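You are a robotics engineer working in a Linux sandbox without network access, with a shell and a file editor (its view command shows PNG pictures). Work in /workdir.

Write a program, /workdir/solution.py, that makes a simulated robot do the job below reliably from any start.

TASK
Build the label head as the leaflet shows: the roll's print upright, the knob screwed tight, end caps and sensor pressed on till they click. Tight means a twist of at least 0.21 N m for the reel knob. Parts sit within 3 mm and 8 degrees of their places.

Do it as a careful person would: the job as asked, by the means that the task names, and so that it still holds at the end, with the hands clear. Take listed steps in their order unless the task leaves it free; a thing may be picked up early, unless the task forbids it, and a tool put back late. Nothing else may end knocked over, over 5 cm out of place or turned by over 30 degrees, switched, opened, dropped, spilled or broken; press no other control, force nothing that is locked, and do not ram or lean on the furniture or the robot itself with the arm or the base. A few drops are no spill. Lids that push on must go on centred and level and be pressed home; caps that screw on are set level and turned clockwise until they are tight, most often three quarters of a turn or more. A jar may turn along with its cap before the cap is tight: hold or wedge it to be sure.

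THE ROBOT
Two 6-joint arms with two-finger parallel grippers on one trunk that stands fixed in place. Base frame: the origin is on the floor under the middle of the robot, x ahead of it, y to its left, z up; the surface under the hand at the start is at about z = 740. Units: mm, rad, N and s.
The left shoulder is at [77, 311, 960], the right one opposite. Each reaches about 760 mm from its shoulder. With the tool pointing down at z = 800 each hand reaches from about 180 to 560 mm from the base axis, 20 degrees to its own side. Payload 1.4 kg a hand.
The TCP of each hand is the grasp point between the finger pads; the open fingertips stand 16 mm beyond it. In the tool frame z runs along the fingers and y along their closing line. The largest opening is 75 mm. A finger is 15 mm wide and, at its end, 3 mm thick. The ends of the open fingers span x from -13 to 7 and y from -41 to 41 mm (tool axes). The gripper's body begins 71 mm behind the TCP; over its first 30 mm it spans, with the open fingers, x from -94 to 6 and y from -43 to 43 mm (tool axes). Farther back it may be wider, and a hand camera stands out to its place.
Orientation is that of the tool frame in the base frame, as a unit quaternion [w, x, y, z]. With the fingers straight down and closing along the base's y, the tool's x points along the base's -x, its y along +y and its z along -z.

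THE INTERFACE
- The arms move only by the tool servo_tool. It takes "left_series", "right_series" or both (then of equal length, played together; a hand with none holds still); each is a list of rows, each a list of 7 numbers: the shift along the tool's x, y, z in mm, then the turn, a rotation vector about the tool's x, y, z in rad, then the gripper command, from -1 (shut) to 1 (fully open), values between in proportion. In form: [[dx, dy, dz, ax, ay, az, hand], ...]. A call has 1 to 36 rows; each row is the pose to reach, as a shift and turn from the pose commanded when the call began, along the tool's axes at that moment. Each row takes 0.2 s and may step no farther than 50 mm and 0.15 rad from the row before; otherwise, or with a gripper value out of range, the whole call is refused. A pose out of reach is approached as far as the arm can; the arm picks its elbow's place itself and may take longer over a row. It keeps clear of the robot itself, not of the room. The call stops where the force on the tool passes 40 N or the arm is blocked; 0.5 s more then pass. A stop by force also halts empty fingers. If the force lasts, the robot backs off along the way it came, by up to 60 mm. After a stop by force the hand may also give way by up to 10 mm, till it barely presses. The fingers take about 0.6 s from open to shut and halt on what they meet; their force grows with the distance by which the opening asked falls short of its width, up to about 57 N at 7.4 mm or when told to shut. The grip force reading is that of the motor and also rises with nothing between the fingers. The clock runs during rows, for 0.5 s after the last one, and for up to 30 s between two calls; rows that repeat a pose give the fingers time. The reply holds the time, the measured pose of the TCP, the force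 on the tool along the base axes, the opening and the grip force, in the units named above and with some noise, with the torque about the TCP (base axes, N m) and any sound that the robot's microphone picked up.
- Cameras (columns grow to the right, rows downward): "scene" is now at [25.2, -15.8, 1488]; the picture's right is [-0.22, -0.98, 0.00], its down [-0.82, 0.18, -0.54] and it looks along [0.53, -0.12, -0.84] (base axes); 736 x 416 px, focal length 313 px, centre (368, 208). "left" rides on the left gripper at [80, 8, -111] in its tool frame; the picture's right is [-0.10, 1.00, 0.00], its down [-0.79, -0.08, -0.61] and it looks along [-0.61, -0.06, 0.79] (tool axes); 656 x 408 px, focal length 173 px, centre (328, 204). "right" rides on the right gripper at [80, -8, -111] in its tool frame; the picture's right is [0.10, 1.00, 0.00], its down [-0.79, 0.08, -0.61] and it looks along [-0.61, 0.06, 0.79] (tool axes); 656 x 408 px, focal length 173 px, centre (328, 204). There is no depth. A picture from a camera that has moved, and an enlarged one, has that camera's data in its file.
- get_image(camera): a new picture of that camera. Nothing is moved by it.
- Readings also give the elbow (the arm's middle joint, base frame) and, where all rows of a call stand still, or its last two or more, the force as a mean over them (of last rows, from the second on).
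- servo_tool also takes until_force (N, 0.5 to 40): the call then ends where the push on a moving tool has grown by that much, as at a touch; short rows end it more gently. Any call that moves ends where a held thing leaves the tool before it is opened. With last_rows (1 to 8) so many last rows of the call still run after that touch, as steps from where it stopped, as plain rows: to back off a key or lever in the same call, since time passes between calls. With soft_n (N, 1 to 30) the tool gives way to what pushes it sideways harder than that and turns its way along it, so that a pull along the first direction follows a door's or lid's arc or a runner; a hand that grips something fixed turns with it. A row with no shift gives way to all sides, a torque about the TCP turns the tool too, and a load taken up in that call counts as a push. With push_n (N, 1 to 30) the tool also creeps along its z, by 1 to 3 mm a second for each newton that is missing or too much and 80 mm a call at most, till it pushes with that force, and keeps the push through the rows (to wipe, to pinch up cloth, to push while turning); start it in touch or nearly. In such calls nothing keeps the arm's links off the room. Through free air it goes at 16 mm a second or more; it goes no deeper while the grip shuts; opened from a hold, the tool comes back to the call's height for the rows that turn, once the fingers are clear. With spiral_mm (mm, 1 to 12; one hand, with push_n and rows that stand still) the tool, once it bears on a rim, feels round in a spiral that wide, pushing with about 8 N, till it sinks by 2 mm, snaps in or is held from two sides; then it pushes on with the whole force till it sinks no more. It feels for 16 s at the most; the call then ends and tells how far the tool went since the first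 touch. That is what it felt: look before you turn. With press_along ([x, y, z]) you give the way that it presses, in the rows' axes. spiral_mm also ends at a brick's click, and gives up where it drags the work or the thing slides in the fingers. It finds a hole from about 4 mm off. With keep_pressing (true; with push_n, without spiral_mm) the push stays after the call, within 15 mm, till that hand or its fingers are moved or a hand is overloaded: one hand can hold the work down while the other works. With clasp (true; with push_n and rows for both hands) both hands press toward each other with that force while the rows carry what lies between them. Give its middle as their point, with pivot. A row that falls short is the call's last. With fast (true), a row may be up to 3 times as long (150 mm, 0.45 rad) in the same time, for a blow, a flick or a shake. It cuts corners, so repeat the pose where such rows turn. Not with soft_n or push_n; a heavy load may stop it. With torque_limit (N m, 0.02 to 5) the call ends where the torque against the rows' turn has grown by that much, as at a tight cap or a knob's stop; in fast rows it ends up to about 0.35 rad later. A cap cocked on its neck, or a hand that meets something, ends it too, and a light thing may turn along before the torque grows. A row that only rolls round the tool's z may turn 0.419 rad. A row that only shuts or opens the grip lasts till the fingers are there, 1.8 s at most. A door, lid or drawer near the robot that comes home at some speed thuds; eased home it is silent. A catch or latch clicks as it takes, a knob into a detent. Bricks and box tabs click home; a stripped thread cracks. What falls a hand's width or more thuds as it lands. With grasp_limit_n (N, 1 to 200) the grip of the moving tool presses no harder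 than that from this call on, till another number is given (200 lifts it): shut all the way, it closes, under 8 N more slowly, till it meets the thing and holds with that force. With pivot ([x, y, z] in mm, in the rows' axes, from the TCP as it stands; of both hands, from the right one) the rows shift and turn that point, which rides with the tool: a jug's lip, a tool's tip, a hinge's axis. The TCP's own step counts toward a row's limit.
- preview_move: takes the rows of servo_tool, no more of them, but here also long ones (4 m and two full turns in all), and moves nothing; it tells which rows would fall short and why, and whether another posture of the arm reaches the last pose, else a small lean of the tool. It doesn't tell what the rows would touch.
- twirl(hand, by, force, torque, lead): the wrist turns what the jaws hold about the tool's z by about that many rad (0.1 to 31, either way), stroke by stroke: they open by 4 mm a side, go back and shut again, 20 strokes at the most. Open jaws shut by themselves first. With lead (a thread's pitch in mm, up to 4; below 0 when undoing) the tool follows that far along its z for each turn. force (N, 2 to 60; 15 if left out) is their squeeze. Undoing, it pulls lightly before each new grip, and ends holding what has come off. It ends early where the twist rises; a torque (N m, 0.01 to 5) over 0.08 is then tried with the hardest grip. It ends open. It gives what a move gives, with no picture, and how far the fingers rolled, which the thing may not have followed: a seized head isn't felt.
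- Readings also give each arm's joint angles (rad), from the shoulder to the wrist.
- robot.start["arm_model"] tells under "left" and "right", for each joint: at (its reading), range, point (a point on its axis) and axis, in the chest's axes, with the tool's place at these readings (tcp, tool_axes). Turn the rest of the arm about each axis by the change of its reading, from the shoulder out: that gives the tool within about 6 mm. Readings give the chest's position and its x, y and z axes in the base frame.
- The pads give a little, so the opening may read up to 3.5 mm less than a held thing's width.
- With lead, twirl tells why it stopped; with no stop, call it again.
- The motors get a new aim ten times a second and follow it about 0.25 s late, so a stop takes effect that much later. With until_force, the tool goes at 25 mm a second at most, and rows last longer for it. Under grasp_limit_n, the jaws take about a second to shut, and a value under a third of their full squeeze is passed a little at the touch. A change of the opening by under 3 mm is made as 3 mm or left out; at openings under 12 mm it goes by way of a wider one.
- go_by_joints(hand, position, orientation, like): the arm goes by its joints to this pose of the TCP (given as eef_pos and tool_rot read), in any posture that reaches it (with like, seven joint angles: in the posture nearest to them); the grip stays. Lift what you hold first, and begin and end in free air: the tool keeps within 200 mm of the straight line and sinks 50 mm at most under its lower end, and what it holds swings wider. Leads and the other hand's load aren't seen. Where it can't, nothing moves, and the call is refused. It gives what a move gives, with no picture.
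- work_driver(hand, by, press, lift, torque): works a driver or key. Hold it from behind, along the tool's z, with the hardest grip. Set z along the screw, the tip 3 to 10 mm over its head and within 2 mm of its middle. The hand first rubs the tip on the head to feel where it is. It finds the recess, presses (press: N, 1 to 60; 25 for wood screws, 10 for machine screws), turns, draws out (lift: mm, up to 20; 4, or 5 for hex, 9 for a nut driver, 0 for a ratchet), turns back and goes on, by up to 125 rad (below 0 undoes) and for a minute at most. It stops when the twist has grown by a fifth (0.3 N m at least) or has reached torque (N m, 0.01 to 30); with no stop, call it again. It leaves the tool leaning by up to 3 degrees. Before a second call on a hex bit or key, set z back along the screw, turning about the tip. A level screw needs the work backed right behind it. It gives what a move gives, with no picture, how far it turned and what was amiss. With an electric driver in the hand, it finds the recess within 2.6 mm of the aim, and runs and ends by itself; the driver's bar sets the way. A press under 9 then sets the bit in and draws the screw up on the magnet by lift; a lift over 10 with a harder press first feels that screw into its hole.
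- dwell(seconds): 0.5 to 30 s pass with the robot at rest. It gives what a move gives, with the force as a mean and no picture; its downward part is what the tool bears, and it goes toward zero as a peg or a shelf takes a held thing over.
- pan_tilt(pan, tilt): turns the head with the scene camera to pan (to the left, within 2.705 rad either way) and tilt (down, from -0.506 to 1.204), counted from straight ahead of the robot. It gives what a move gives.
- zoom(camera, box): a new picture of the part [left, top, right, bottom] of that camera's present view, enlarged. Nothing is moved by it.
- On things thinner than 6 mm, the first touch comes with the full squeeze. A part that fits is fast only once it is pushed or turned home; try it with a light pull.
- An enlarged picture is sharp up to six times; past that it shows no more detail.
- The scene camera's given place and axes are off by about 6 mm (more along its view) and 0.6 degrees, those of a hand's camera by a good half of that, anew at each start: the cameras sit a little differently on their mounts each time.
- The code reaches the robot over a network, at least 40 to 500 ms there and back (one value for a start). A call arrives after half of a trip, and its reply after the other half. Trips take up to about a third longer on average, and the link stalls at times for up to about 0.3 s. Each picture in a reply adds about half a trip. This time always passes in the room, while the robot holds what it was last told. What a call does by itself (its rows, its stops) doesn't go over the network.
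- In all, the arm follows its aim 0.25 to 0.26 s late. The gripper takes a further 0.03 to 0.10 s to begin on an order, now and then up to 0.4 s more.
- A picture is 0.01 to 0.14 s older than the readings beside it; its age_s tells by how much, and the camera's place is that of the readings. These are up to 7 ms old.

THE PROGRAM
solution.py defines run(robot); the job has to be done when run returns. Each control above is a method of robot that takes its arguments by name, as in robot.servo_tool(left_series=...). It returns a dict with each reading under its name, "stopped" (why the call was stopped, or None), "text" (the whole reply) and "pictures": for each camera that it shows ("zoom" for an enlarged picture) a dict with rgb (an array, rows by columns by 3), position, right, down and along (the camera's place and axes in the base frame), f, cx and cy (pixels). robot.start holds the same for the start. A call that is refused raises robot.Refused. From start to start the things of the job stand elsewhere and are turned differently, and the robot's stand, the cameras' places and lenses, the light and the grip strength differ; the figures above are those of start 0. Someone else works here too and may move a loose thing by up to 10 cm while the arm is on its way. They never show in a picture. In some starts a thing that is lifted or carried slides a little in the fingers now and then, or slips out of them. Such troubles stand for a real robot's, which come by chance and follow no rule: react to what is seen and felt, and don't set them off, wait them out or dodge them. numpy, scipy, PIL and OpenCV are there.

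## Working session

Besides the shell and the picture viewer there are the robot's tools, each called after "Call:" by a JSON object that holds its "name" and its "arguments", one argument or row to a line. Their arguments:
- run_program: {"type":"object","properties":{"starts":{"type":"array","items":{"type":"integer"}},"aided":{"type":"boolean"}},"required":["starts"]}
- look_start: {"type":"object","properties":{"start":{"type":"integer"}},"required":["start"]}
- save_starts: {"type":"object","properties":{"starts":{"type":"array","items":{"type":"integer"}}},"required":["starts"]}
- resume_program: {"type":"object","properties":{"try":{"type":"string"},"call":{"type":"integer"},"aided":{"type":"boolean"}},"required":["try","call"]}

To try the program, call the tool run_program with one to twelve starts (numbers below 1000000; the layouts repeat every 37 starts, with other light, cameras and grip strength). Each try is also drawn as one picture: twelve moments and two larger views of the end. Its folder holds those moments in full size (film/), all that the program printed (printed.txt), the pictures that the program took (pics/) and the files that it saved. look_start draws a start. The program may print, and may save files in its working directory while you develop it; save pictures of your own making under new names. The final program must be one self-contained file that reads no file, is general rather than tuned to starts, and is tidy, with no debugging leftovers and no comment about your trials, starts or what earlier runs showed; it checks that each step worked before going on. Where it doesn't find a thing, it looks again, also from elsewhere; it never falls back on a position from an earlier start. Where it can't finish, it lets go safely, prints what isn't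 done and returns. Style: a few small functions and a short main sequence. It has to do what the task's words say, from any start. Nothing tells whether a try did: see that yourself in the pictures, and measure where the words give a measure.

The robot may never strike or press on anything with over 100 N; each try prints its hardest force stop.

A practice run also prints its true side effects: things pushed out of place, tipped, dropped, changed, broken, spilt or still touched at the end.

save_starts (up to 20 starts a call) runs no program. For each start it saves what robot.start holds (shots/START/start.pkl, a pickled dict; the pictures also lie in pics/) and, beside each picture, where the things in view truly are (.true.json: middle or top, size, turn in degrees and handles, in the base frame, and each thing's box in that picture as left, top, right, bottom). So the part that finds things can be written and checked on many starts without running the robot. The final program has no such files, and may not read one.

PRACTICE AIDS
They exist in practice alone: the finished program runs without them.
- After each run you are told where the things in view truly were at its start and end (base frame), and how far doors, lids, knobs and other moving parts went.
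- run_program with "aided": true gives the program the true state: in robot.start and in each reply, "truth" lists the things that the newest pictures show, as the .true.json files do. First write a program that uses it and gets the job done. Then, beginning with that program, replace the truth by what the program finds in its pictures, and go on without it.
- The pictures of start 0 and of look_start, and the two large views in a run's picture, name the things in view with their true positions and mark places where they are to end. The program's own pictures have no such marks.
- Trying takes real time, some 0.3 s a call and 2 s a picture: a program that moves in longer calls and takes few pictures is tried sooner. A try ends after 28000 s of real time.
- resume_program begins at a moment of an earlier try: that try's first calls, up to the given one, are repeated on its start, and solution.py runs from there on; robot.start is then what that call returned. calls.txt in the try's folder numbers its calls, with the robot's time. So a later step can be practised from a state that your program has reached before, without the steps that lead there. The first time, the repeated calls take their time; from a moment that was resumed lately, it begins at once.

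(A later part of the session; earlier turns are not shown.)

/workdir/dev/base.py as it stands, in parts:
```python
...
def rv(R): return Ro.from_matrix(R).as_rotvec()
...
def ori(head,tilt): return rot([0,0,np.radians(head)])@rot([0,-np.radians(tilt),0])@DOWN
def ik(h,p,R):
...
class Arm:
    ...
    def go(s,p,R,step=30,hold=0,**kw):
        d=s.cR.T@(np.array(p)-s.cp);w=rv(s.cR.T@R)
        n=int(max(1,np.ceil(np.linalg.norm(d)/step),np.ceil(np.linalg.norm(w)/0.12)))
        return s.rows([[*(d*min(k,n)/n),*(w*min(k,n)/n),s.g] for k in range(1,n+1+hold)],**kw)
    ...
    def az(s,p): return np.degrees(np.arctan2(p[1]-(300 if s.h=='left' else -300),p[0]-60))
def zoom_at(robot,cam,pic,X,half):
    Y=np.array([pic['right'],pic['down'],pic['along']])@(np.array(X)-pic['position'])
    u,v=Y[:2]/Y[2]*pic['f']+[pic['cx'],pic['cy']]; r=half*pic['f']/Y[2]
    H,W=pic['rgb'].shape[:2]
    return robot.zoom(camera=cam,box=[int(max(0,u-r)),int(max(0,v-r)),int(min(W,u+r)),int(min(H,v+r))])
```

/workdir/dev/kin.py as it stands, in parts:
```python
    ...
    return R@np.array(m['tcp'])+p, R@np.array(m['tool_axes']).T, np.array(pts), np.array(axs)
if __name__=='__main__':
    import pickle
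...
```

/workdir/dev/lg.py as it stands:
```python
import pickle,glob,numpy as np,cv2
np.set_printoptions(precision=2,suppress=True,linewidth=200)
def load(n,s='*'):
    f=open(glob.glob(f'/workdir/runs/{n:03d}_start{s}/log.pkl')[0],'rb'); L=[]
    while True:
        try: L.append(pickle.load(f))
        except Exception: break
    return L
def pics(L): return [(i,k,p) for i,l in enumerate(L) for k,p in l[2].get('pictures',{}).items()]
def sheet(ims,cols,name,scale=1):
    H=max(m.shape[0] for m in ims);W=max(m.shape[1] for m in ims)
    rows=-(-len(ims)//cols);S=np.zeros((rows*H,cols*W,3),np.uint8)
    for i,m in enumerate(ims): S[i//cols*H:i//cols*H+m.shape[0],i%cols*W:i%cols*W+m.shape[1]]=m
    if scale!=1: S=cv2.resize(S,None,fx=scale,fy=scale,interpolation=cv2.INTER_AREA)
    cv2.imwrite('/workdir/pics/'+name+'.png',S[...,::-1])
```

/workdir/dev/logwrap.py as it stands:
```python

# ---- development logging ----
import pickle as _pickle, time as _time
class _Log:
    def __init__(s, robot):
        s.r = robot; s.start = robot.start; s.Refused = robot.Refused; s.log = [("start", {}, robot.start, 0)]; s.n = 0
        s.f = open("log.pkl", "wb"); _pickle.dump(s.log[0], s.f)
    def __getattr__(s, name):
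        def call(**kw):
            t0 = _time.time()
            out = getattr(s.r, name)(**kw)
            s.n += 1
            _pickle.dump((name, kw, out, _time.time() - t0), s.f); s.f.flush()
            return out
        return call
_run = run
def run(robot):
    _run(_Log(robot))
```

View /workdir/pics/a.png

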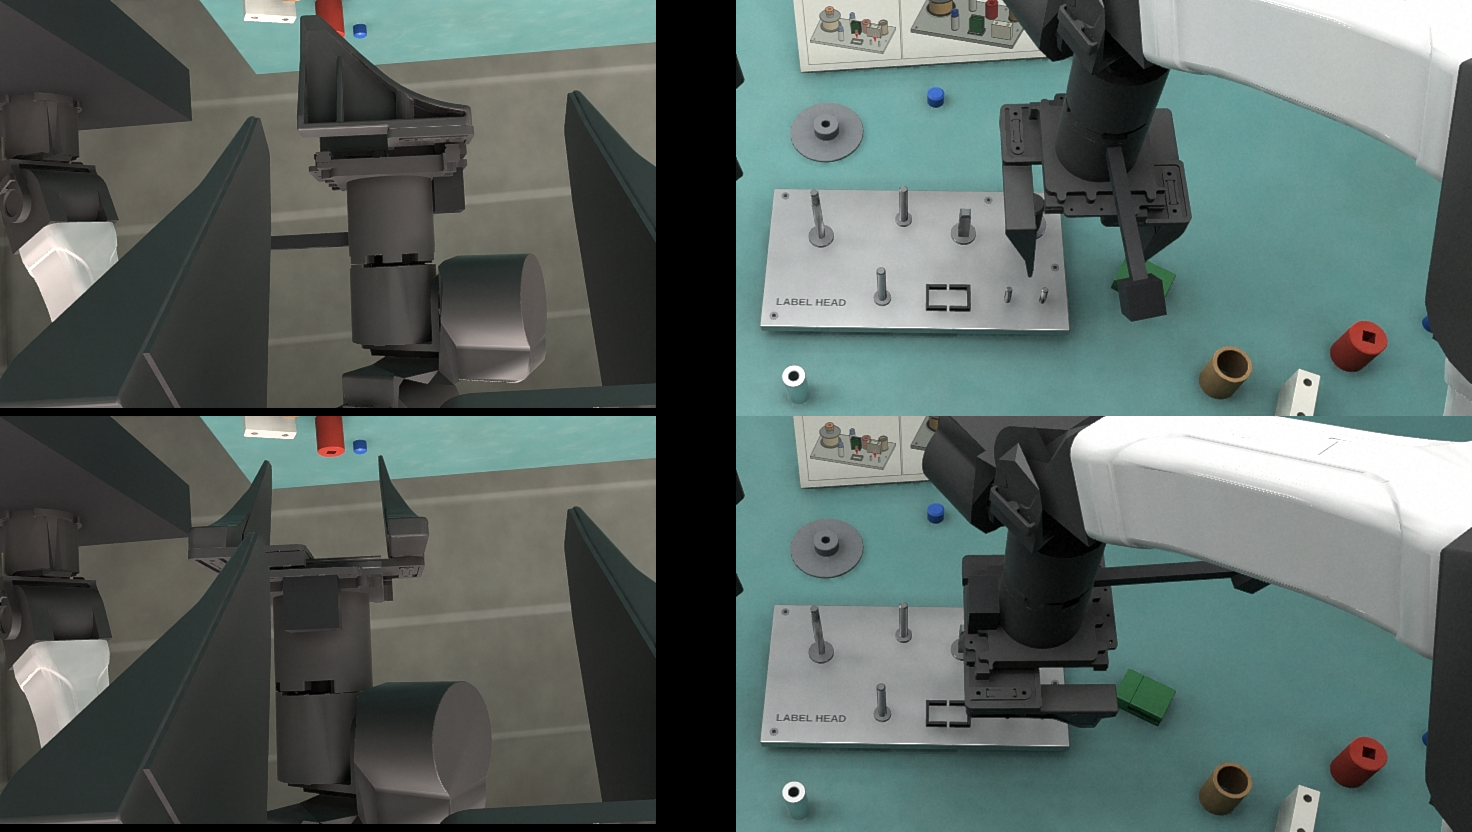

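View /workdir/pics/b.png

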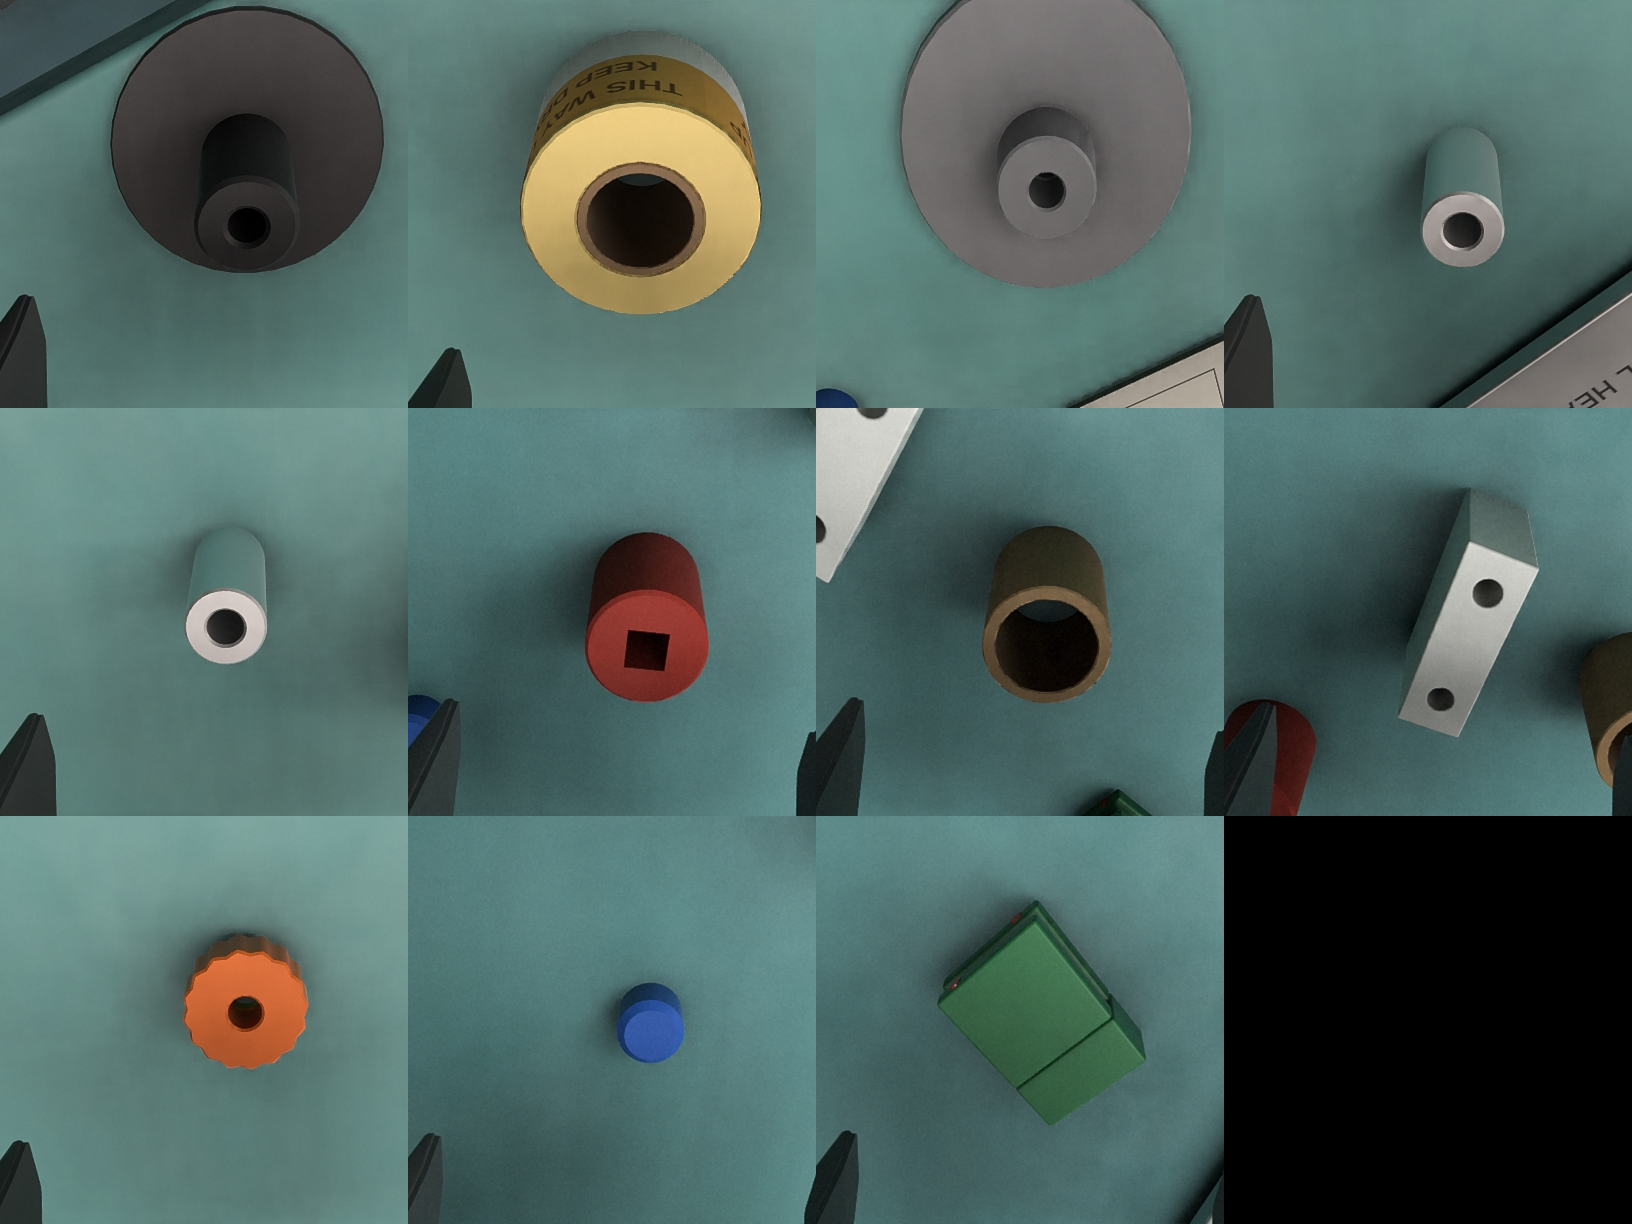

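```bash
cd /workdir; python3 - <<'EOF'
import numpy as np,cv2
np.set_printoptions(precision=1,suppress=True)
K=np.array([[1934.6,0,312.1],[0,1934.6,431.7],[0,0,1]])
uv=np.array([(47,109),(625,69),(679,323),(52,369)],float); X=np.array([(-140,75,0),(140,75,0),(140,-75,0),(-140,-75,0)],float)
ok,r,t=cv2.solvePnP(X,uv,K,None,flags=cv2.SOLVEPNP_IPPE); R=cv2.Rodrigues(r)[0]; C=(-R.T@t).ravel(); print(C, cv2.projectPoints(X,r,t,K,None)[0].reshape(-1,2)-uv)
ray=lambda u,v:R.T@np.linalg.solve(K,[u,v,1])
def at(u,v,z):
    d=ray(u,v); return C+d*(z-C[2])/d[2]
def height(u,v,xy):
    d=ray(u,v); s=(xy-C[:2])@d[:2]/(d[:2]@d[:2]); return C+s*d
for n,b,z,tp in [('spindle',(154.5,188),3,(142,83)),('g1',(318.5,143),3,(318.5,71)),('g2',(295,294),3,(293,226)),('drive',(443,160),3,(447,108)),('core',(568,133),3,(576,82)),('p1',(547,278),0,(552,250)),('p2',(618,273),0,(624,245))]:
    p=at(*b,z); print(n,p,height(*tp,p[:2]))
for q in [(380,260),(471,253),(477,299),(384,306)]: print(at(*q,7))
for q in [(70,120),(485,94),(635,208),(77,348)]: print(at(*q,0))
print(height(55,382,np.array([-140,-75])))
EOF
python3 -c "
import sys; sys.path.insert(0,'dev')
from lg import *
L=load(5,9); P=pics(L)
sheet([P[j][2]['rgb'] for j in (40,42,46,50)],2,'a')
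sheet([p['rgb'][:,160:576] for i,k,p in P[5:17]],4,'b',0.75)
"
```

```text
[ -55.9 -549.8  714.3] [[ 0.7 -0.1]
 [-0.7  0.1]
 [ 0.7 -0.1]
 [-0.7  0.1]]
spindle [-90.5  19.8   3. ] [-90.1  19.8  75.7]
g1 [-12.1  39.8   3. ] [-11.7  39.8  53.2]
g2 [-29.9 -46.2   3. ] [-29.8 -46.2  53.1]
drive [45.3 24.3  3. ] [45.3 24.3 39.9]
core [106.1  35.3   3. ] [106.1  35.3  38.9]
p1 [ 84.7 -45.4   0. ] [ 84.9 -45.4  21.2]
p2 [117.1 -45.5   0. ] [117.1 -45.5  21.1]
[  9.7 -33.8   7. ]
[ 51.1 -33.5   7. ]
[ 50.6 -59.    7. ]
[  8.9 -59.1   7. ]
[-129.4   67.1    0. ]
[70.6 65.4  0. ]
[131.   -9.5   0. ]
[-128.5  -64.8    0. ]
[-139.7  -74.9  -10.7]
```

View /workdir/pics/a.png

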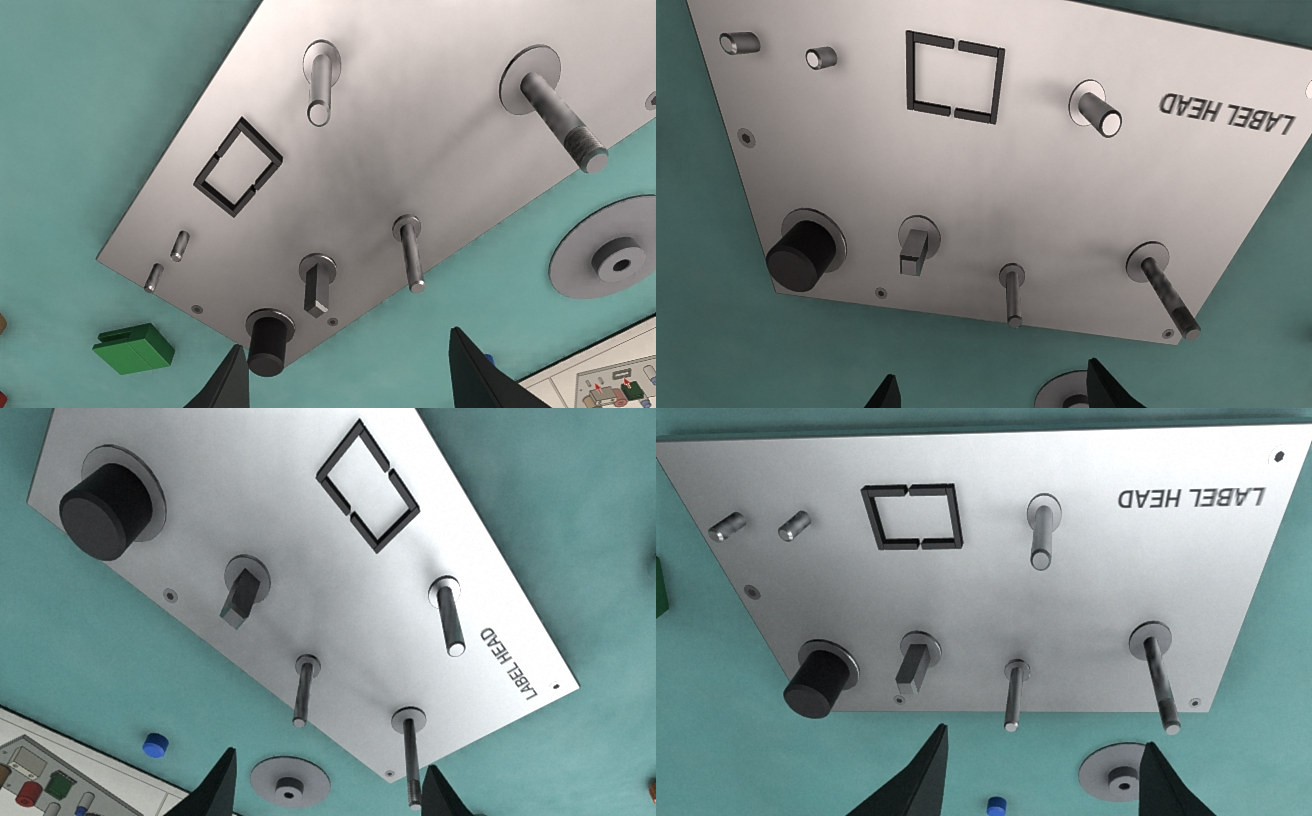

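View /workdir/pics/b.png

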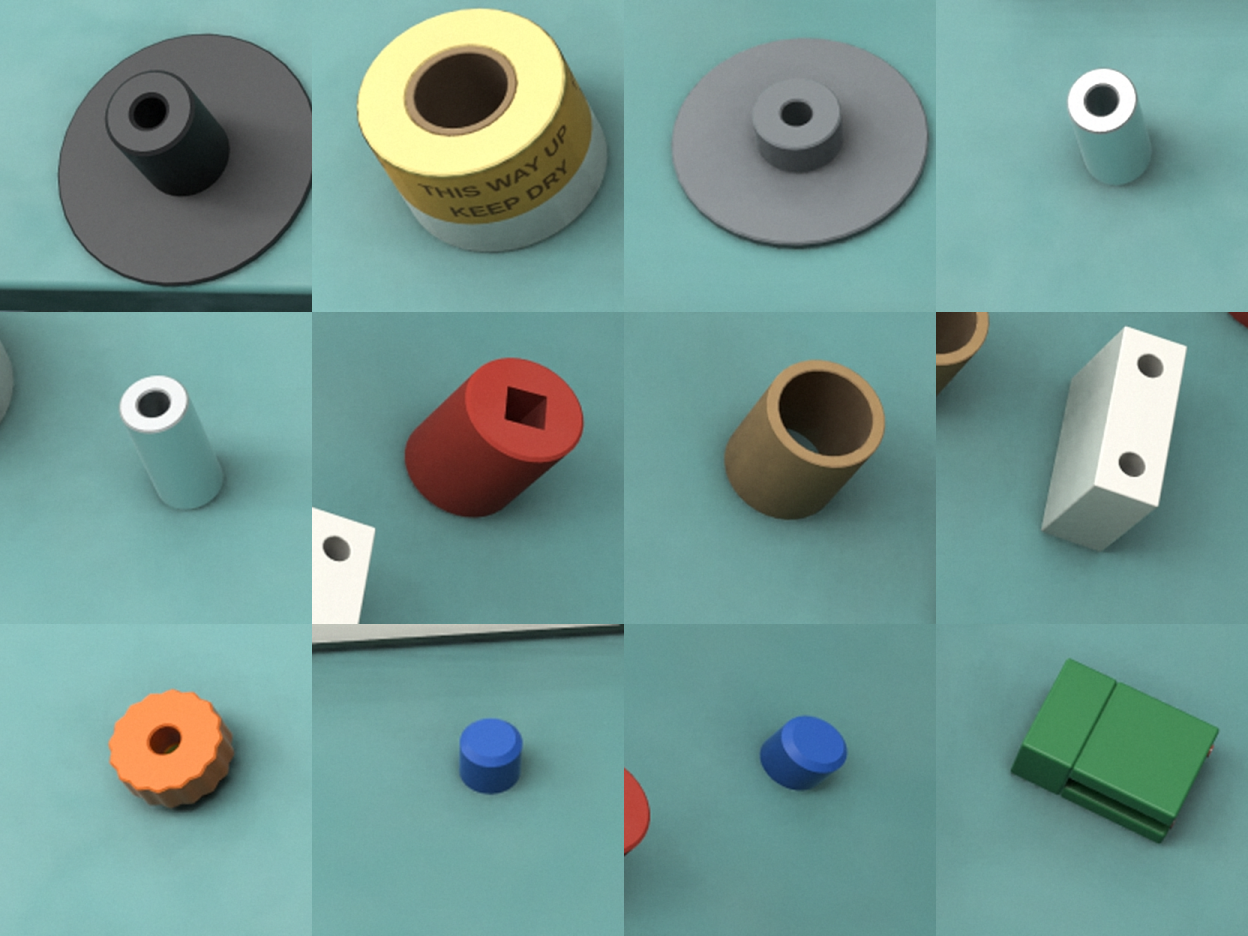

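```bash
cd /workdir; mkdir -p src; cat > src/10_geometry.py <<'EOF'
# ---------------------------------------------------------------- poses and shapes

UP = np.array([0.0, 0.0, 1.0])


def rot(vector):
    return cv2.Rodrigues(np.asarray(vector, float))[0]


def rotvec(R):
    return Rotation.from_matrix(R[:3, :3]).as_rotvec()


def pose(at=(0, 0, 0), turn=(0, 0, 0)):
    T = np.eye(4)
    T[:3, :3], T[:3, 3] = rot(turn), at
    return T


def spin(degrees, at=(0, 0, 0)):
    return pose(at, UP * np.radians(degrees))


def apply(T, points):
    return np.asarray(points, float) @ T[:3, :3].T + T[:3, 3]


def shifted(T, by):
    return pose(by) @ T


def bearing(vector):
    return np.degrees(np.arctan2(vector[1], vector[0]))


def angle_between(a, b):
    return np.degrees(np.arctan2(norm(np.cross(a, b)), np.dot(a, b)))


def hull(points):
    """The convex hull of the points as rows [normal, offset]; inside, all rows give less than zero."""
    return np.unique(ConvexHull(points).equations.round(5), axis=0)


def depth_in(planes, points):
    return -(points @ planes[:, :3].T + planes[:, 3]).max(axis=-1)


def hidden(points, eye, solids):
    """Which of the points lie behind one of the convex solids, as seen from the eye."""
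    behind = np.zeros(len(points), bool)
    for planes in solids:
        start = planes[:, :3] @ eye + planes[:, 3] + 0.15
        slope = (points - eye) @ planes[:, :3].T
        cut = -start / np.where(abs(slope) < 1e-9, 1e-9, slope)
        enter = np.where(slope <= -1e-9, cut, 0).max(axis=1)
        behind |= np.maximum(enter, 0) < np.minimum(np.where(slope > -1e-9, cut, 1).min(axis=1), 1)
    return behind


class Prism:
    """An upright cylinder (size: radius) or box (size: two half widths); without height, a mere outline."""

    def __init__(self, size, bottom, top=None, at=(0, 0)):
        self.size, self.bottom, self.top = size, bottom, bottom if top is None else top
        self.at, self.round = np.array(at, float), np.isscalar(size)
        self.solid = self.top > self.bottom

    def outline(self, z, step):
        """Points round the outline at height z, and its directions there."""
        if self.round:
            a = np.linspace(0, 2 * np.pi, max(12, int(6.3 * self.size / step)), endpoint=False)
            return (np.c_[self.at + self.size * np.c_[np.cos(a), np.sin(a)], 0 * a + z],
                    np.c_[-np.sin(a), np.cos(a), 0 * a])
        corners = np.c_[self.corners(), [z] * 4]
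        return stack(line(corners[k - 1], corners[k], step) for k in range(4))

    def corners(self):
        if self.round:
            return self.outline(0, self.size / 4)[0][:, :2]
        return self.at + np.array([[1, 1], [-1, 1], [-1, -1], [1, -1]]) * self.size

    def vertices(self):
        return np.array([[*c, z] for c in self.corners() for z in (self.bottom, self.top)])

    def edges(self, eye, step):
        found = [self.outline(z, step) for z in {self.bottom, self.top}]
        if self.top - self.bottom > 5:
            uprights = self.corners()
            if self.round:
                to_eye = eye[:2] - self.at
                half = np.arccos(min(1, self.size / max(norm(to_eye), 1e-6)))
                a = np.radians(bearing(to_eye)) + np.array([half, -half])
                uprights = self.at + self.size * np.c_[np.cos(a), np.sin(a)]
            found += [line([*c, self.bottom], [*c, self.top], step) for c in uprights]
        return stack(found)


def line(a, b, step):
    a, b = np.array(a), np.array(b)
    count = max(2, int(norm(b - a) / step))
    return a + np.outer((np.arange(count) + 0.5) / count, b - a), np.tile((b - a) / norm(b - a), (count, 1))


def stack(pairs):
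    return tuple(np.concatenate(column) for column in zip(*pairs))


class Shape:
    """A rigid thing made of prisms; its origin is the middle of its foot."""

    def __init__(self, *prisms):
        self.prisms = prisms
        bodies = [p for p in prisms if p.solid]
        self.vertices = np.concatenate([p.vertices() for p in bodies])
        self.solids = [hull(p.vertices()) for p in bodies]
        self.height = self.vertices[:, 2].max()
        self.radius = norm(self.vertices[:, :2], axis=1).max()
        self.middle = UP * self.height / 2
        self.cloud = np.concatenate([p.outline(z, 7)[0] for p in bodies
                                     for z in np.arange(p.top, p.bottom, -12)])

    def edges(self, eye, step):
        points, along = stack(p.edges(eye, step) for p in self.prisms)
        seen = ~hidden(points, eye, self.solids)
        return points[seen], along[seen]


def placed(solids, T):
    return [planes @ inv(T) for planes in solids]


EOF
cat > src/20_vision.py <<'EOF'
# ---------------------------------------------------------------- fitting shapes to pictures

class View:
    """A picture and its camera; `camera` is the camera's pose in the frame that things are fitted in."""

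    def __init__(self, picture):
        self.rgb, self.f = picture["rgb"], picture["f"]
        self.centre = np.array([picture["cx"], picture["cy"]]) - 0.5
        self.camera = pose(picture["position"])
        self.camera[:3, :3] = Rotation.from_matrix(
            np.array([picture["right"], picture["down"], picture["along"]]).T).as_matrix()
        self.size = np.array(self.rgb.shape[1::-1])
        self.smooth = cv2.GaussianBlur(np.sqrt(self.rgb.astype(np.float32) * 255), (0, 0), 1.0)
        self.blinds = []

    def project(self, points):
        local = (points - self.camera[:3, 3]) @ self.camera[:3, :3]
        return local[..., :2] / np.maximum(local[..., 2:], 1) * self.f + self.centre

    def on_plane(self, pixels, z):
        rays = np.c_[(np.atleast_2d(pixels) - self.centre) / self.f, np.ones(len(np.atleast_2d(pixels)))]
        rays = rays @ self.camera[:3, :3].T
        return self.camera[:3, 3] + rays * (z - self.camera[2, 3]) / np.minimum(rays[:, 2:], -1e-3)

    def inside(self, pixels, rim=3):
        return ((pixels > rim) & (pixels < self.size - 1 - rim)).all(axis=-1)

    @cached_property
    def edge_distance(self):
        """For each of eight directions, the distance to the nearest edge that runs across it."""
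        dx, dy = (cv2.Sobel(self.smooth, cv2.CV_32F, *order) for order in ((1, 0), (0, 1)))
        strongest = np.hypot(dx, dy).argmax(axis=2)[..., None]
        dx, dy = (np.take_along_axis(d, strongest, 2)[..., 0] for d in (dx, dy))
        floor = max(6.0, 2.0 * np.median(np.hypot(dx, dy)))
        edges = cv2.Canny((8 * dx).astype(np.int16), (8 * dy).astype(np.int16), 8 * floor, 16 * floor, L2gradient=True)
        sector = np.arctan2(dy, dx) / np.pi * 8
        return np.array([cv2.distanceTransform(np.uint8((edges == 0) | (abs((sector - k + 4) % 8 - 4) > 1)),
                                               cv2.DIST_L2, 3) for k in range(8)])

    def visible_edges(self, shape, T, count):
        """Points on those edges of the shape at T that are in sight, and the edges' normals in the picture."""
        eye = self.camera[:3, 3]
        points, along = shape.edges(apply(inv(T), eye), (6 * shape.radius + shape.height) * 2 / count)
        world = apply(T, points)
        pixels = self.project(world)
        runs = self.project(world + 0.1 * along @ T[:3, :3].T) - pixels
        seen = self.inside(pixels) & ~hidden(world, eye, self.blinds) & (norm(runs, axis=1) > 1e-6)
        runs = runs[seen] / norm(runs[seen], axis=1, keepdims=True)
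        return points[seen], np.c_[-runs[:, 1], runs[:, 0]]

    def edge_offsets(self, pixels, normals, reach):
        """How far along each normal the likeliest edge lies, and how clear it is (0 to 1)."""
        steps = np.arange(-2 * reach - 1.5, 2 * reach + 1.6, 0.5)
        grid = (pixels[:, None] + normals[:, None] * steps[:, None]).astype(np.float32)
        profile = cv2.remap(self.smooth, grid, None, cv2.INTER_CUBIC, borderMode=cv2.BORDER_REPLICATE)
        slope = norm(profile[:, 2:] - profile[:, :-2], axis=2)
        before, here, after, steps = slope[:, :-2], slope[:, 1:-1], slope[:, 2:], steps[2:-2]
        clear = here ** 2 / (here ** 2 + 3.0 ** 2) * ((here >= before) & (here > after))
        best = np.arange(len(pixels)), (clear * here ** 0.3 * np.exp(-0.5 * (steps / reach) ** 2)).argmax(axis=1)
        bend = np.minimum(before[best] - 2 * here[best] + after[best], -1e-6)
        return steps[best[1]] + np.clip(0.25 * (before[best] - after[best]) / bend, -0.5, 0.5), clear[best]


def moved(points, pivot, changes):
    """The points under each of the changes [turn about the pivot, shift]."""
    turns = Rotation.from_rotvec(changes[:, :3]).as_matrix()
    return (points - pivot) @ turns.transpose(0, 2, 1) + pivot + changes[:, None, 3:]


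def change_pose(change, pivot):
    return pose(pivot + change[3:], change[:3]) @ pose(-pivot)


def doubt(turn, shift, axes=np.eye(3)):
    """The spread of a pose: degrees about and mm along the given axes."""
    return np.kron(np.eye(2), axes[:3, :3]) * np.r_[np.radians(np.ones(3) * turn), np.ones(3) * shift]


def search(view, shape, T, spread, pivot, rounds=5, tries=700):
    """A rough change of pose, in units of the spread, that lays the shape's edges on the picture's."""
    points, normals = view.visible_edges(shape, T, 130)
    if len(points) < 12:
        return np.zeros(6)
    points = apply(T, points)
    sector = np.round(np.arctan2(normals[:, 1], normals[:, 0]) / np.pi * 8).astype(int) % 8
    dice = np.random.default_rng(0)
    guesses = dice.normal(size=(3 * tries, 6)) * 1.2
    for _ in range(rounds):
        pixels = view.project(moved(points, pivot, guesses @ spread.T))
        slack = np.clip(0.3 * np.median(norm(pixels - pixels[0], axis=2)), 2.0, 10.0)
        column, row = np.clip(np.round(pixels), 0, view.size - 1).astype(int).transpose(2, 0, 1)
        match = np.maximum(0, 1 - view.edge_distance[sector, row, column] / slack).mean(axis=1)
        best = guesses[np.argsort(0.004 * (guesses ** 2).sum(axis=1) - match)[:14]]
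        scatter = dice.normal(size=(tries, 6)) * 0.35 * guesses.std(axis=0) * dice.random((tries, 1))
        guesses = np.r_[best, best[dice.integers(0, len(best), tries)] + scatter]
    return best[0]


def fit(views, shape, guess, spread, pivot=None, rough=True):
    """The pose of the shape that best explains the views, and the share of its edges that they bear out."""
    pivot = apply(guess, shape.middle) if pivot is None else pivot
    u = search(views[0], shape, guess, spread, pivot) if rough else np.zeros(6)
    for reach in (4, 3, 2, 1.5, 1.5, 1):
        T = change_pose(spread @ u, pivot) @ guess
        rows, misses, weights = [np.eye(6)], [-u], [np.ones(6)]
        for view in views:
            points, normals = view.visible_edges(shape, T, 400)
            if len(points) < 12:
                continue
            pixels = view.project(moved(apply(guess, points), pivot, (u + 0.01 * np.eye(7, 6, -1)) @ spread.T))
            offsets, clear = view.edge_offsets(pixels[0], normals, reach)
            rows.append(((pixels[1:] - pixels[0]) * normals).sum(axis=2).T / 0.01)
            misses.append(offsets)
            weights.append(0.25 * clear)
        if len(rows) == 1:
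            return guess, 0.0
        rows, misses, weights = (np.concatenate(a) for a in (rows, misses, weights))
        step = np.zeros(6)
        for _ in range(4):
            trust = weights / (1 + ((misses - rows @ step) / (0.5 * reach)) ** 2)
            trust[:6] = 1
            step = np.linalg.solve((rows.T * trust) @ rows, (rows.T * trust) @ misses)
        u = u + step
    borne = (weights > 0.1) & (abs(misses - rows @ step) < 1.2)
    return change_pose(spread @ u, pivot) @ guess, borne[6:].mean()


EOF
cat > src/00_head.py <<'EOF'
"""Builds the label head as its leaflet shows. Lengths are in mm."""
from functools import cached_property

import cv2
import numpy as np
from numpy.linalg import inv, norm
from scipy.spatial import ConvexHull
from scipy.spatial.transform import Rotation

EOF
cat > dev/core.py <<'EOF'
import glob,sys
sys.path.insert(0,'/workdir/dev')
from lg import *
for _f in sorted(glob.glob('/workdir/src/*.py')): exec(compile(open(_f).read(),_f,'exec'))
def overlay(view,items,scale=1):
    im=cv2.resize(view.rgb,None,fx=scale,fy=scale,interpolation=cv2.INTER_CUBIC)
    for it in items:
        shape,T=it[:2]; col=it[2] if len(it)>2 else (255,0,255)
        pts,_=view.visible_edges(shape,T,500)
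        for p in view.project(apply(T,pts)): cv2.circle(im,tuple(np.round(((p+.5)*scale-.5)*8).astype(int)),5,col,-1,cv2.LINE_AA,3)
    return im
def toolpose(o,h):
    q=o[h+'_tool_rot']; return pose(o[h+'_eef_pos'],Rotation.from_quat([*q[1:],q[0]]).as_rotvec())
def truepose(t): return spin(t['yaw'],[t['centre'][0],t['centre'][1],740])
EOF
cat > dev/cal_plate.py <<'EOF'
from core import *
from scipy.optimize import least_squares
names='th sx sy sh g1x g1y gh g2x g2y dx dy dh cx cy ch px py ph kx ky ka kb kh ki kj col rs rg rd rc rcp rp rpp hd'.split()
x0=np.array([12,-90,20,92,-12,40,68,-30,-46,45,24,54,105,35,53,100,-45,34,30,-46,21,13,20,17.5,9.5,3,12,8,12,18,12,4,3,5.])
def plate(x):
    g=dict(zip(names,x)); th=g['th']; c=th+g['col']
    P=[Prism((140,75),0,th)]
    for k,rc,r,h in (('s',g['rs'],g['rp'],g['sh']),('g1',g['rg'],g['rp'],g['gh']),('g2',g['rg'],g['rp'],g['gh']),('d',g['rd'],(g['hd'],g['hd']),g['dh']),('c',g['rc'],g['rcp'],g['ch'])):
        at=(g[k+'x'],g[k+'y']); P+=[Prism(rc,th,c,at),Prism(r,c,h,at)]
    P+=[Prism(g['rpp'],th,g['ph'],(g['px']+d,g['py'])) for d in (-16,16)]
    at=(g['kx'],g['ky'])
    P+=[Prism((g['ka'],g['kb']),th,g['kh'],at),Prism((g['ki'],g['kj']),g['kh'],None,at)]
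    return Shape(*P)
def bundle(make,x,obs,iters=6,prior=3.0,free=None):
    # obs: list of [view,T,spread,pivot]
    x=x.copy(); xs=x.copy()
    for it in range(iters):
        S=make(x); H=np.eye(len(x))/prior**2; b=(xs-x)/prior**2; Ss=[make(x+1e-3*e) for e in np.eye(len(x))]
        reach=[3,2,2,1.5,1.5,1.2,1,1][min(it,7)]; qs=[]
        for o in obs:
            v=o[0]; o[1],q=fit([v],S,o[1],o[2],rough=False); T=o[1]; qs.append(q)
            eye=apply(inv(T),v.camera[:3,3]); step=(6*S.radius+S.height)*2/700*1.0137
            raw=lambda s:stack(p.edges(eye,step) for p in s.prisms)
            pts,al=raw(S); w=apply(T,pts); px=v.project(w)
            runs=v.project(w+.1*al@T[:3,:3].T)-px; n=np.c_[-runs[:,1],runs[:,0]]/np.maximum(norm(runs,axis=1,keepdims=True),1e-9)
            ok=~hidden(pts,eye,S.solids)&v.inside(px)&~hidden(w,v.camera[:3,3],v.blinds)
            if ok.sum()<20: continue
            off,cl=v.edge_offsets(px[ok],n[ok],reach)
            J=[]
            for s in Ss:
                p2=raw(s)[0]
                J.append(((v.project(apply(T,p2))-px)*n).sum(1)[ok]/1e-3 if len(p2)==len(pts) else np.zeros(ok.sum()))
            J=np.array(J).T; J[abs(J)>100]=0
            K=((v.project(moved(w,apply(T,S.middle),0.01*o[2].T))-px)*n).sum(2).T[ok]/0.01
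            W=cl/(1+(off/(.5*reach))**2)
            A=np.linalg.inv((K.T*W)@K+np.eye(6)); B=(J.T*W)@K
            H+=(J.T*W)@J-B@A@B.T; b+=(J.T*W)@off-B@A@((K.T*W)@off)
        x+=1.3*np.linalg.solve(H,b)
    return x,np.array(qs)
if __name__=='__main__':
    obs=[]; S=plate(x0)
    for s in (9,5):
        L=load(5,s); P=pics(L); t=[t for t in L[0][2]['truth'] if 'plate' in t['name']][0]
        for j,(i,k,p) in enumerate(P):
            if (k=='zoom' and j==4) or (len(P)-20<=j<len(P)-8):
                v=View(p)
                if k=='zoom' and j!=4: v2=v; T0=obs[-1][1]; T,q=fit([v],S,T0,doubt(.3,1),pivot=v.camera[:3,3])
                else: T,q=fit([v],S,truepose(t),doubt(2.5 if j!=4 else .6,6),pivot=v.camera[:3,3])
                print(s,j,k,round(q,2),end='; ')
                obs.append([v,T,doubt(2,5)])
    x,q=bundle(plate,x0,obs,8); print(q); print(dict(zip(names,x.round(2).tolist())))
    S=plate(x); sheet([overlay(obs[j][0],[(S,obs[j][1])]) for j in (0,1,2,4,8,12)],2,'a')
EOF
cd dev; time python3 cal_plate.py
```

```text
9 4 zoom 0.69; 9 39 left 0.9; 9 40 zoom 0.73; 9 41 left 0.85; 9 42 zoom 0.69; 9 43 left 0.91; 9 44 zoom 0.79; 9 45 right 0.86; 9 46 zoom 0.74; 9 47 right 0.85; 9 48 zoom 0.75; 9 49 right 0.83; 9 50 zoom 0.68; 5 4 zoom 0.69; 5 41 left 0.88; 5 42 zoom 0.72; 5 43 left 0.87; 5 44 zoom 0.72; 5 45 left 0.87; 5 46 zoom 0.74; 5 47 right 0.82; 5 48 zoom 0.71; 5 49 right 0.78; 5 50 zoom 0.67; 5 51 right 0.8; 5 52 zoom 0.69; [0.92 0.91 0.93 0.96 0.94 0.93 0.92 0.93 0.92 0.9  0.94 0.86 0.84 0.92 0.93 0.93 0.96 0.95 0.91 0.91 0.91 0.9  0.9  0.92 0.91 0.9 ]
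{'th': 10.56, 'sx': -90.81, 'sy': 20.04, 'sh': 87.55, 'g1x': -11.81, 'g1y': 40.44, 'gh': 63.87, 'g2x': -30.09, 'g2y': -45.69, 'dx': 45.72, 'dy': 25.2, 'dh': 47.87, 'cx': 107.35, 'cy': 36.25, 'ch': 47.72, 'px': 101.1, 'py': -45.66, 'ph': 31.87, 'kx': 30.53, 'ky': -45.67, 'ka': 20.39, 'kb': 12.34, 'kh': 17.3, 'ki': 17.65, 'kj': 9.64, 'col': 2.58, 'rs': 12.25, 'rg': 8.38, 'rd': 12.27, 'rc': 18.16, 'rcp': 12.39, 'rp': 3.87, 'rpp': 3.02, 'hd': 5.04}
real	0m32.511s
user	0m40.171s
sys	0m0.629s
```

View /workdir/pics/a.png

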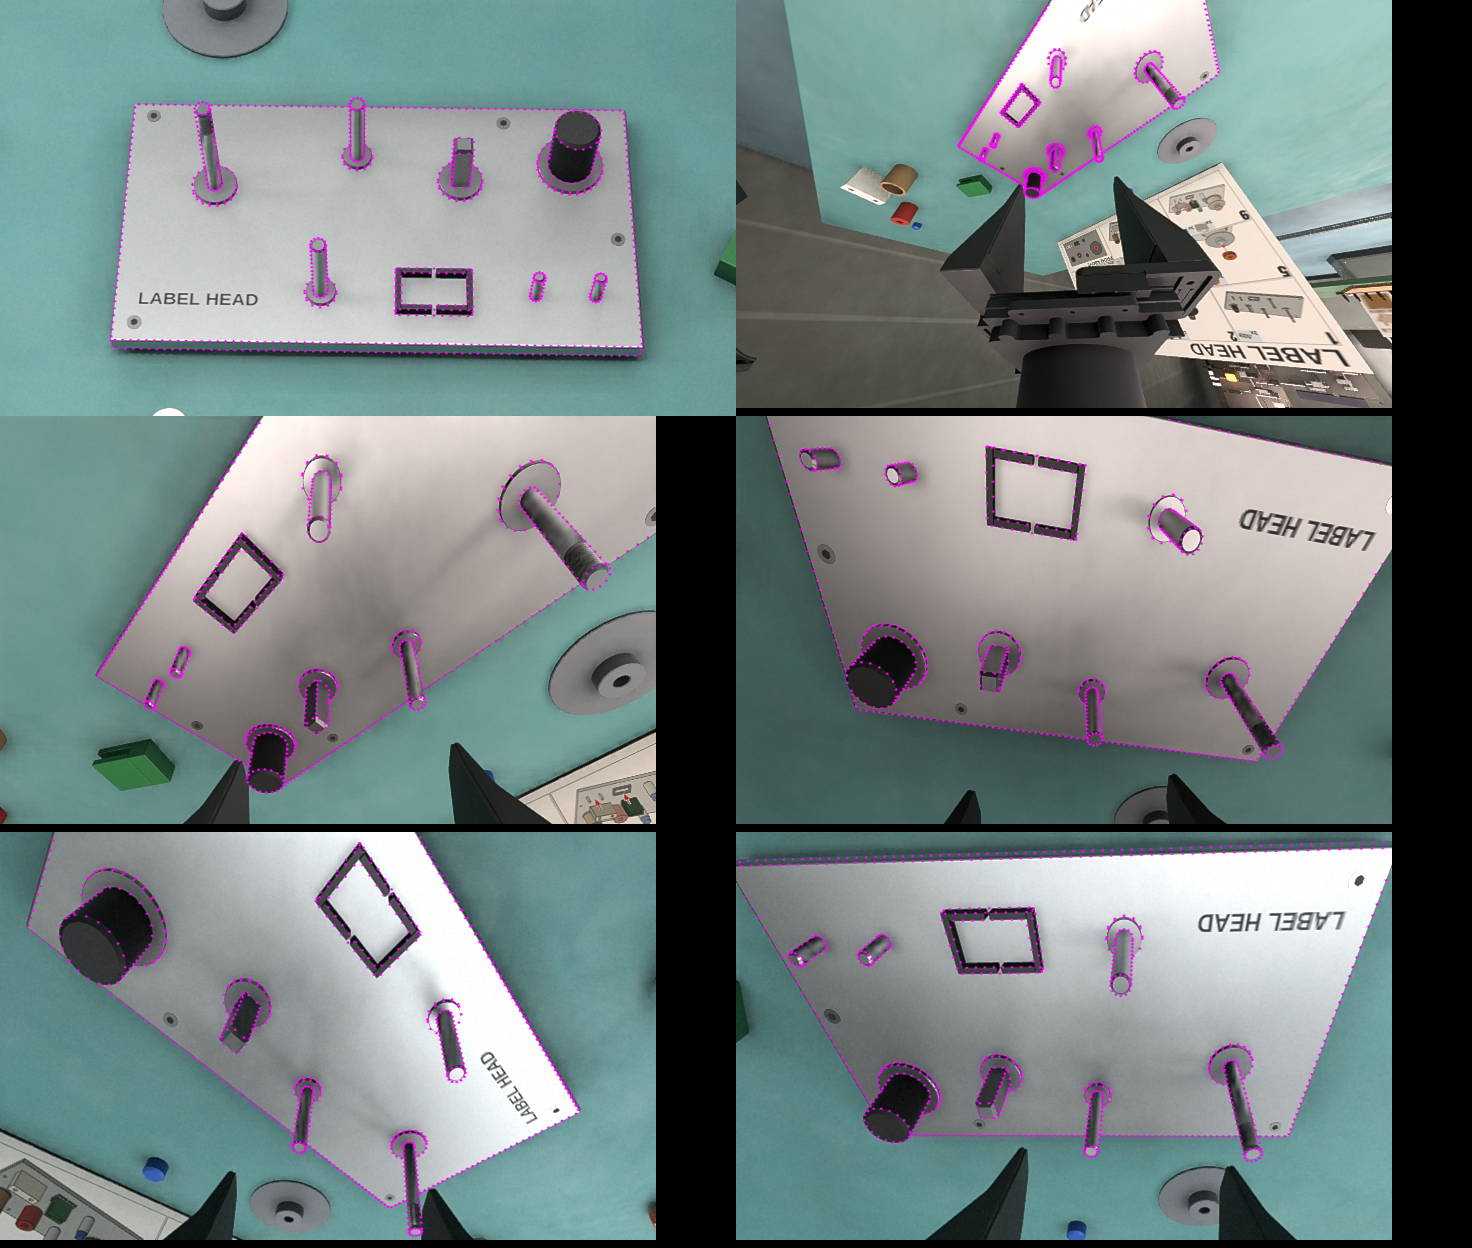

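```bash
cd /workdir; cat > dev/probe3.py <<'EOF'
def run(robot):
    L,A=Arm(robot,'left'),Arm(robot,'right')
    c=np.array([t for t in robot.start['truth'] if 'plate' in t['name']][0]['centre'])
    L.go([120,520,950],ori(75,0)); A.go([120,-520,950],ori(-75,0))
    robot.pan_tilt(pan=0,tilt=1.0)
    pic=robot.get_image(camera='scene')['pictures']['scene']
    zoom_at(robot,'scene',pic,c,130)
    rng=np.random.default_rng(1)
    for arm,sg in ((L,1),(A,-1)):
        arm.go([280,sg*330,950],ori(0,0))
        n=0
        while n<22:
            tilt=rng.uniform(0,35); p=np.array([c[0]+rng.uniform(-130,70),c[1]+sg*rng.uniform(-60,200),rng.uniform(880,920)])
            hd=arm.az(p)+rng.uniform(-80,80); R=ori(hd,tilt)
            cam=p+R@[80,0,-111]; look=R@[-.61,0,.79]; d=c-cam; 
            if ik(arm.h,p,R) is None or d@look/np.linalg.norm(d)<0.6 or d@(R@[-.79,0,-.61])/np.linalg.norm(d)>0.0: continue
            if any(ik(arm.h,arm.cp+(p-arm.cp)*s,arm.cR@rot(rv(arm.cR.T@R)*s)) is None for s in np.linspace(0.1,1,10)): continue
            arm.go(p,R,hold=2); robot.get_image(camera=arm.h); n+=1
            if n%6==0:
                for d in ([8,8,0],[-8,-8,0]):
                    if ik(arm.h,p+d,R) is None: continue
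                    arm.go(p+d,R); arm.go(p,R,hold=2); robot.get_image(camera=arm.h)
        arm.go([300,sg*250,930],ori(-sg*10,10)); arm.go([120,sg*520,950],ori(sg*75,0))
EOF
cat dev/base.py dev/probe3.py dev/logwrap.py > solution.py
```

```text
(no output)
```

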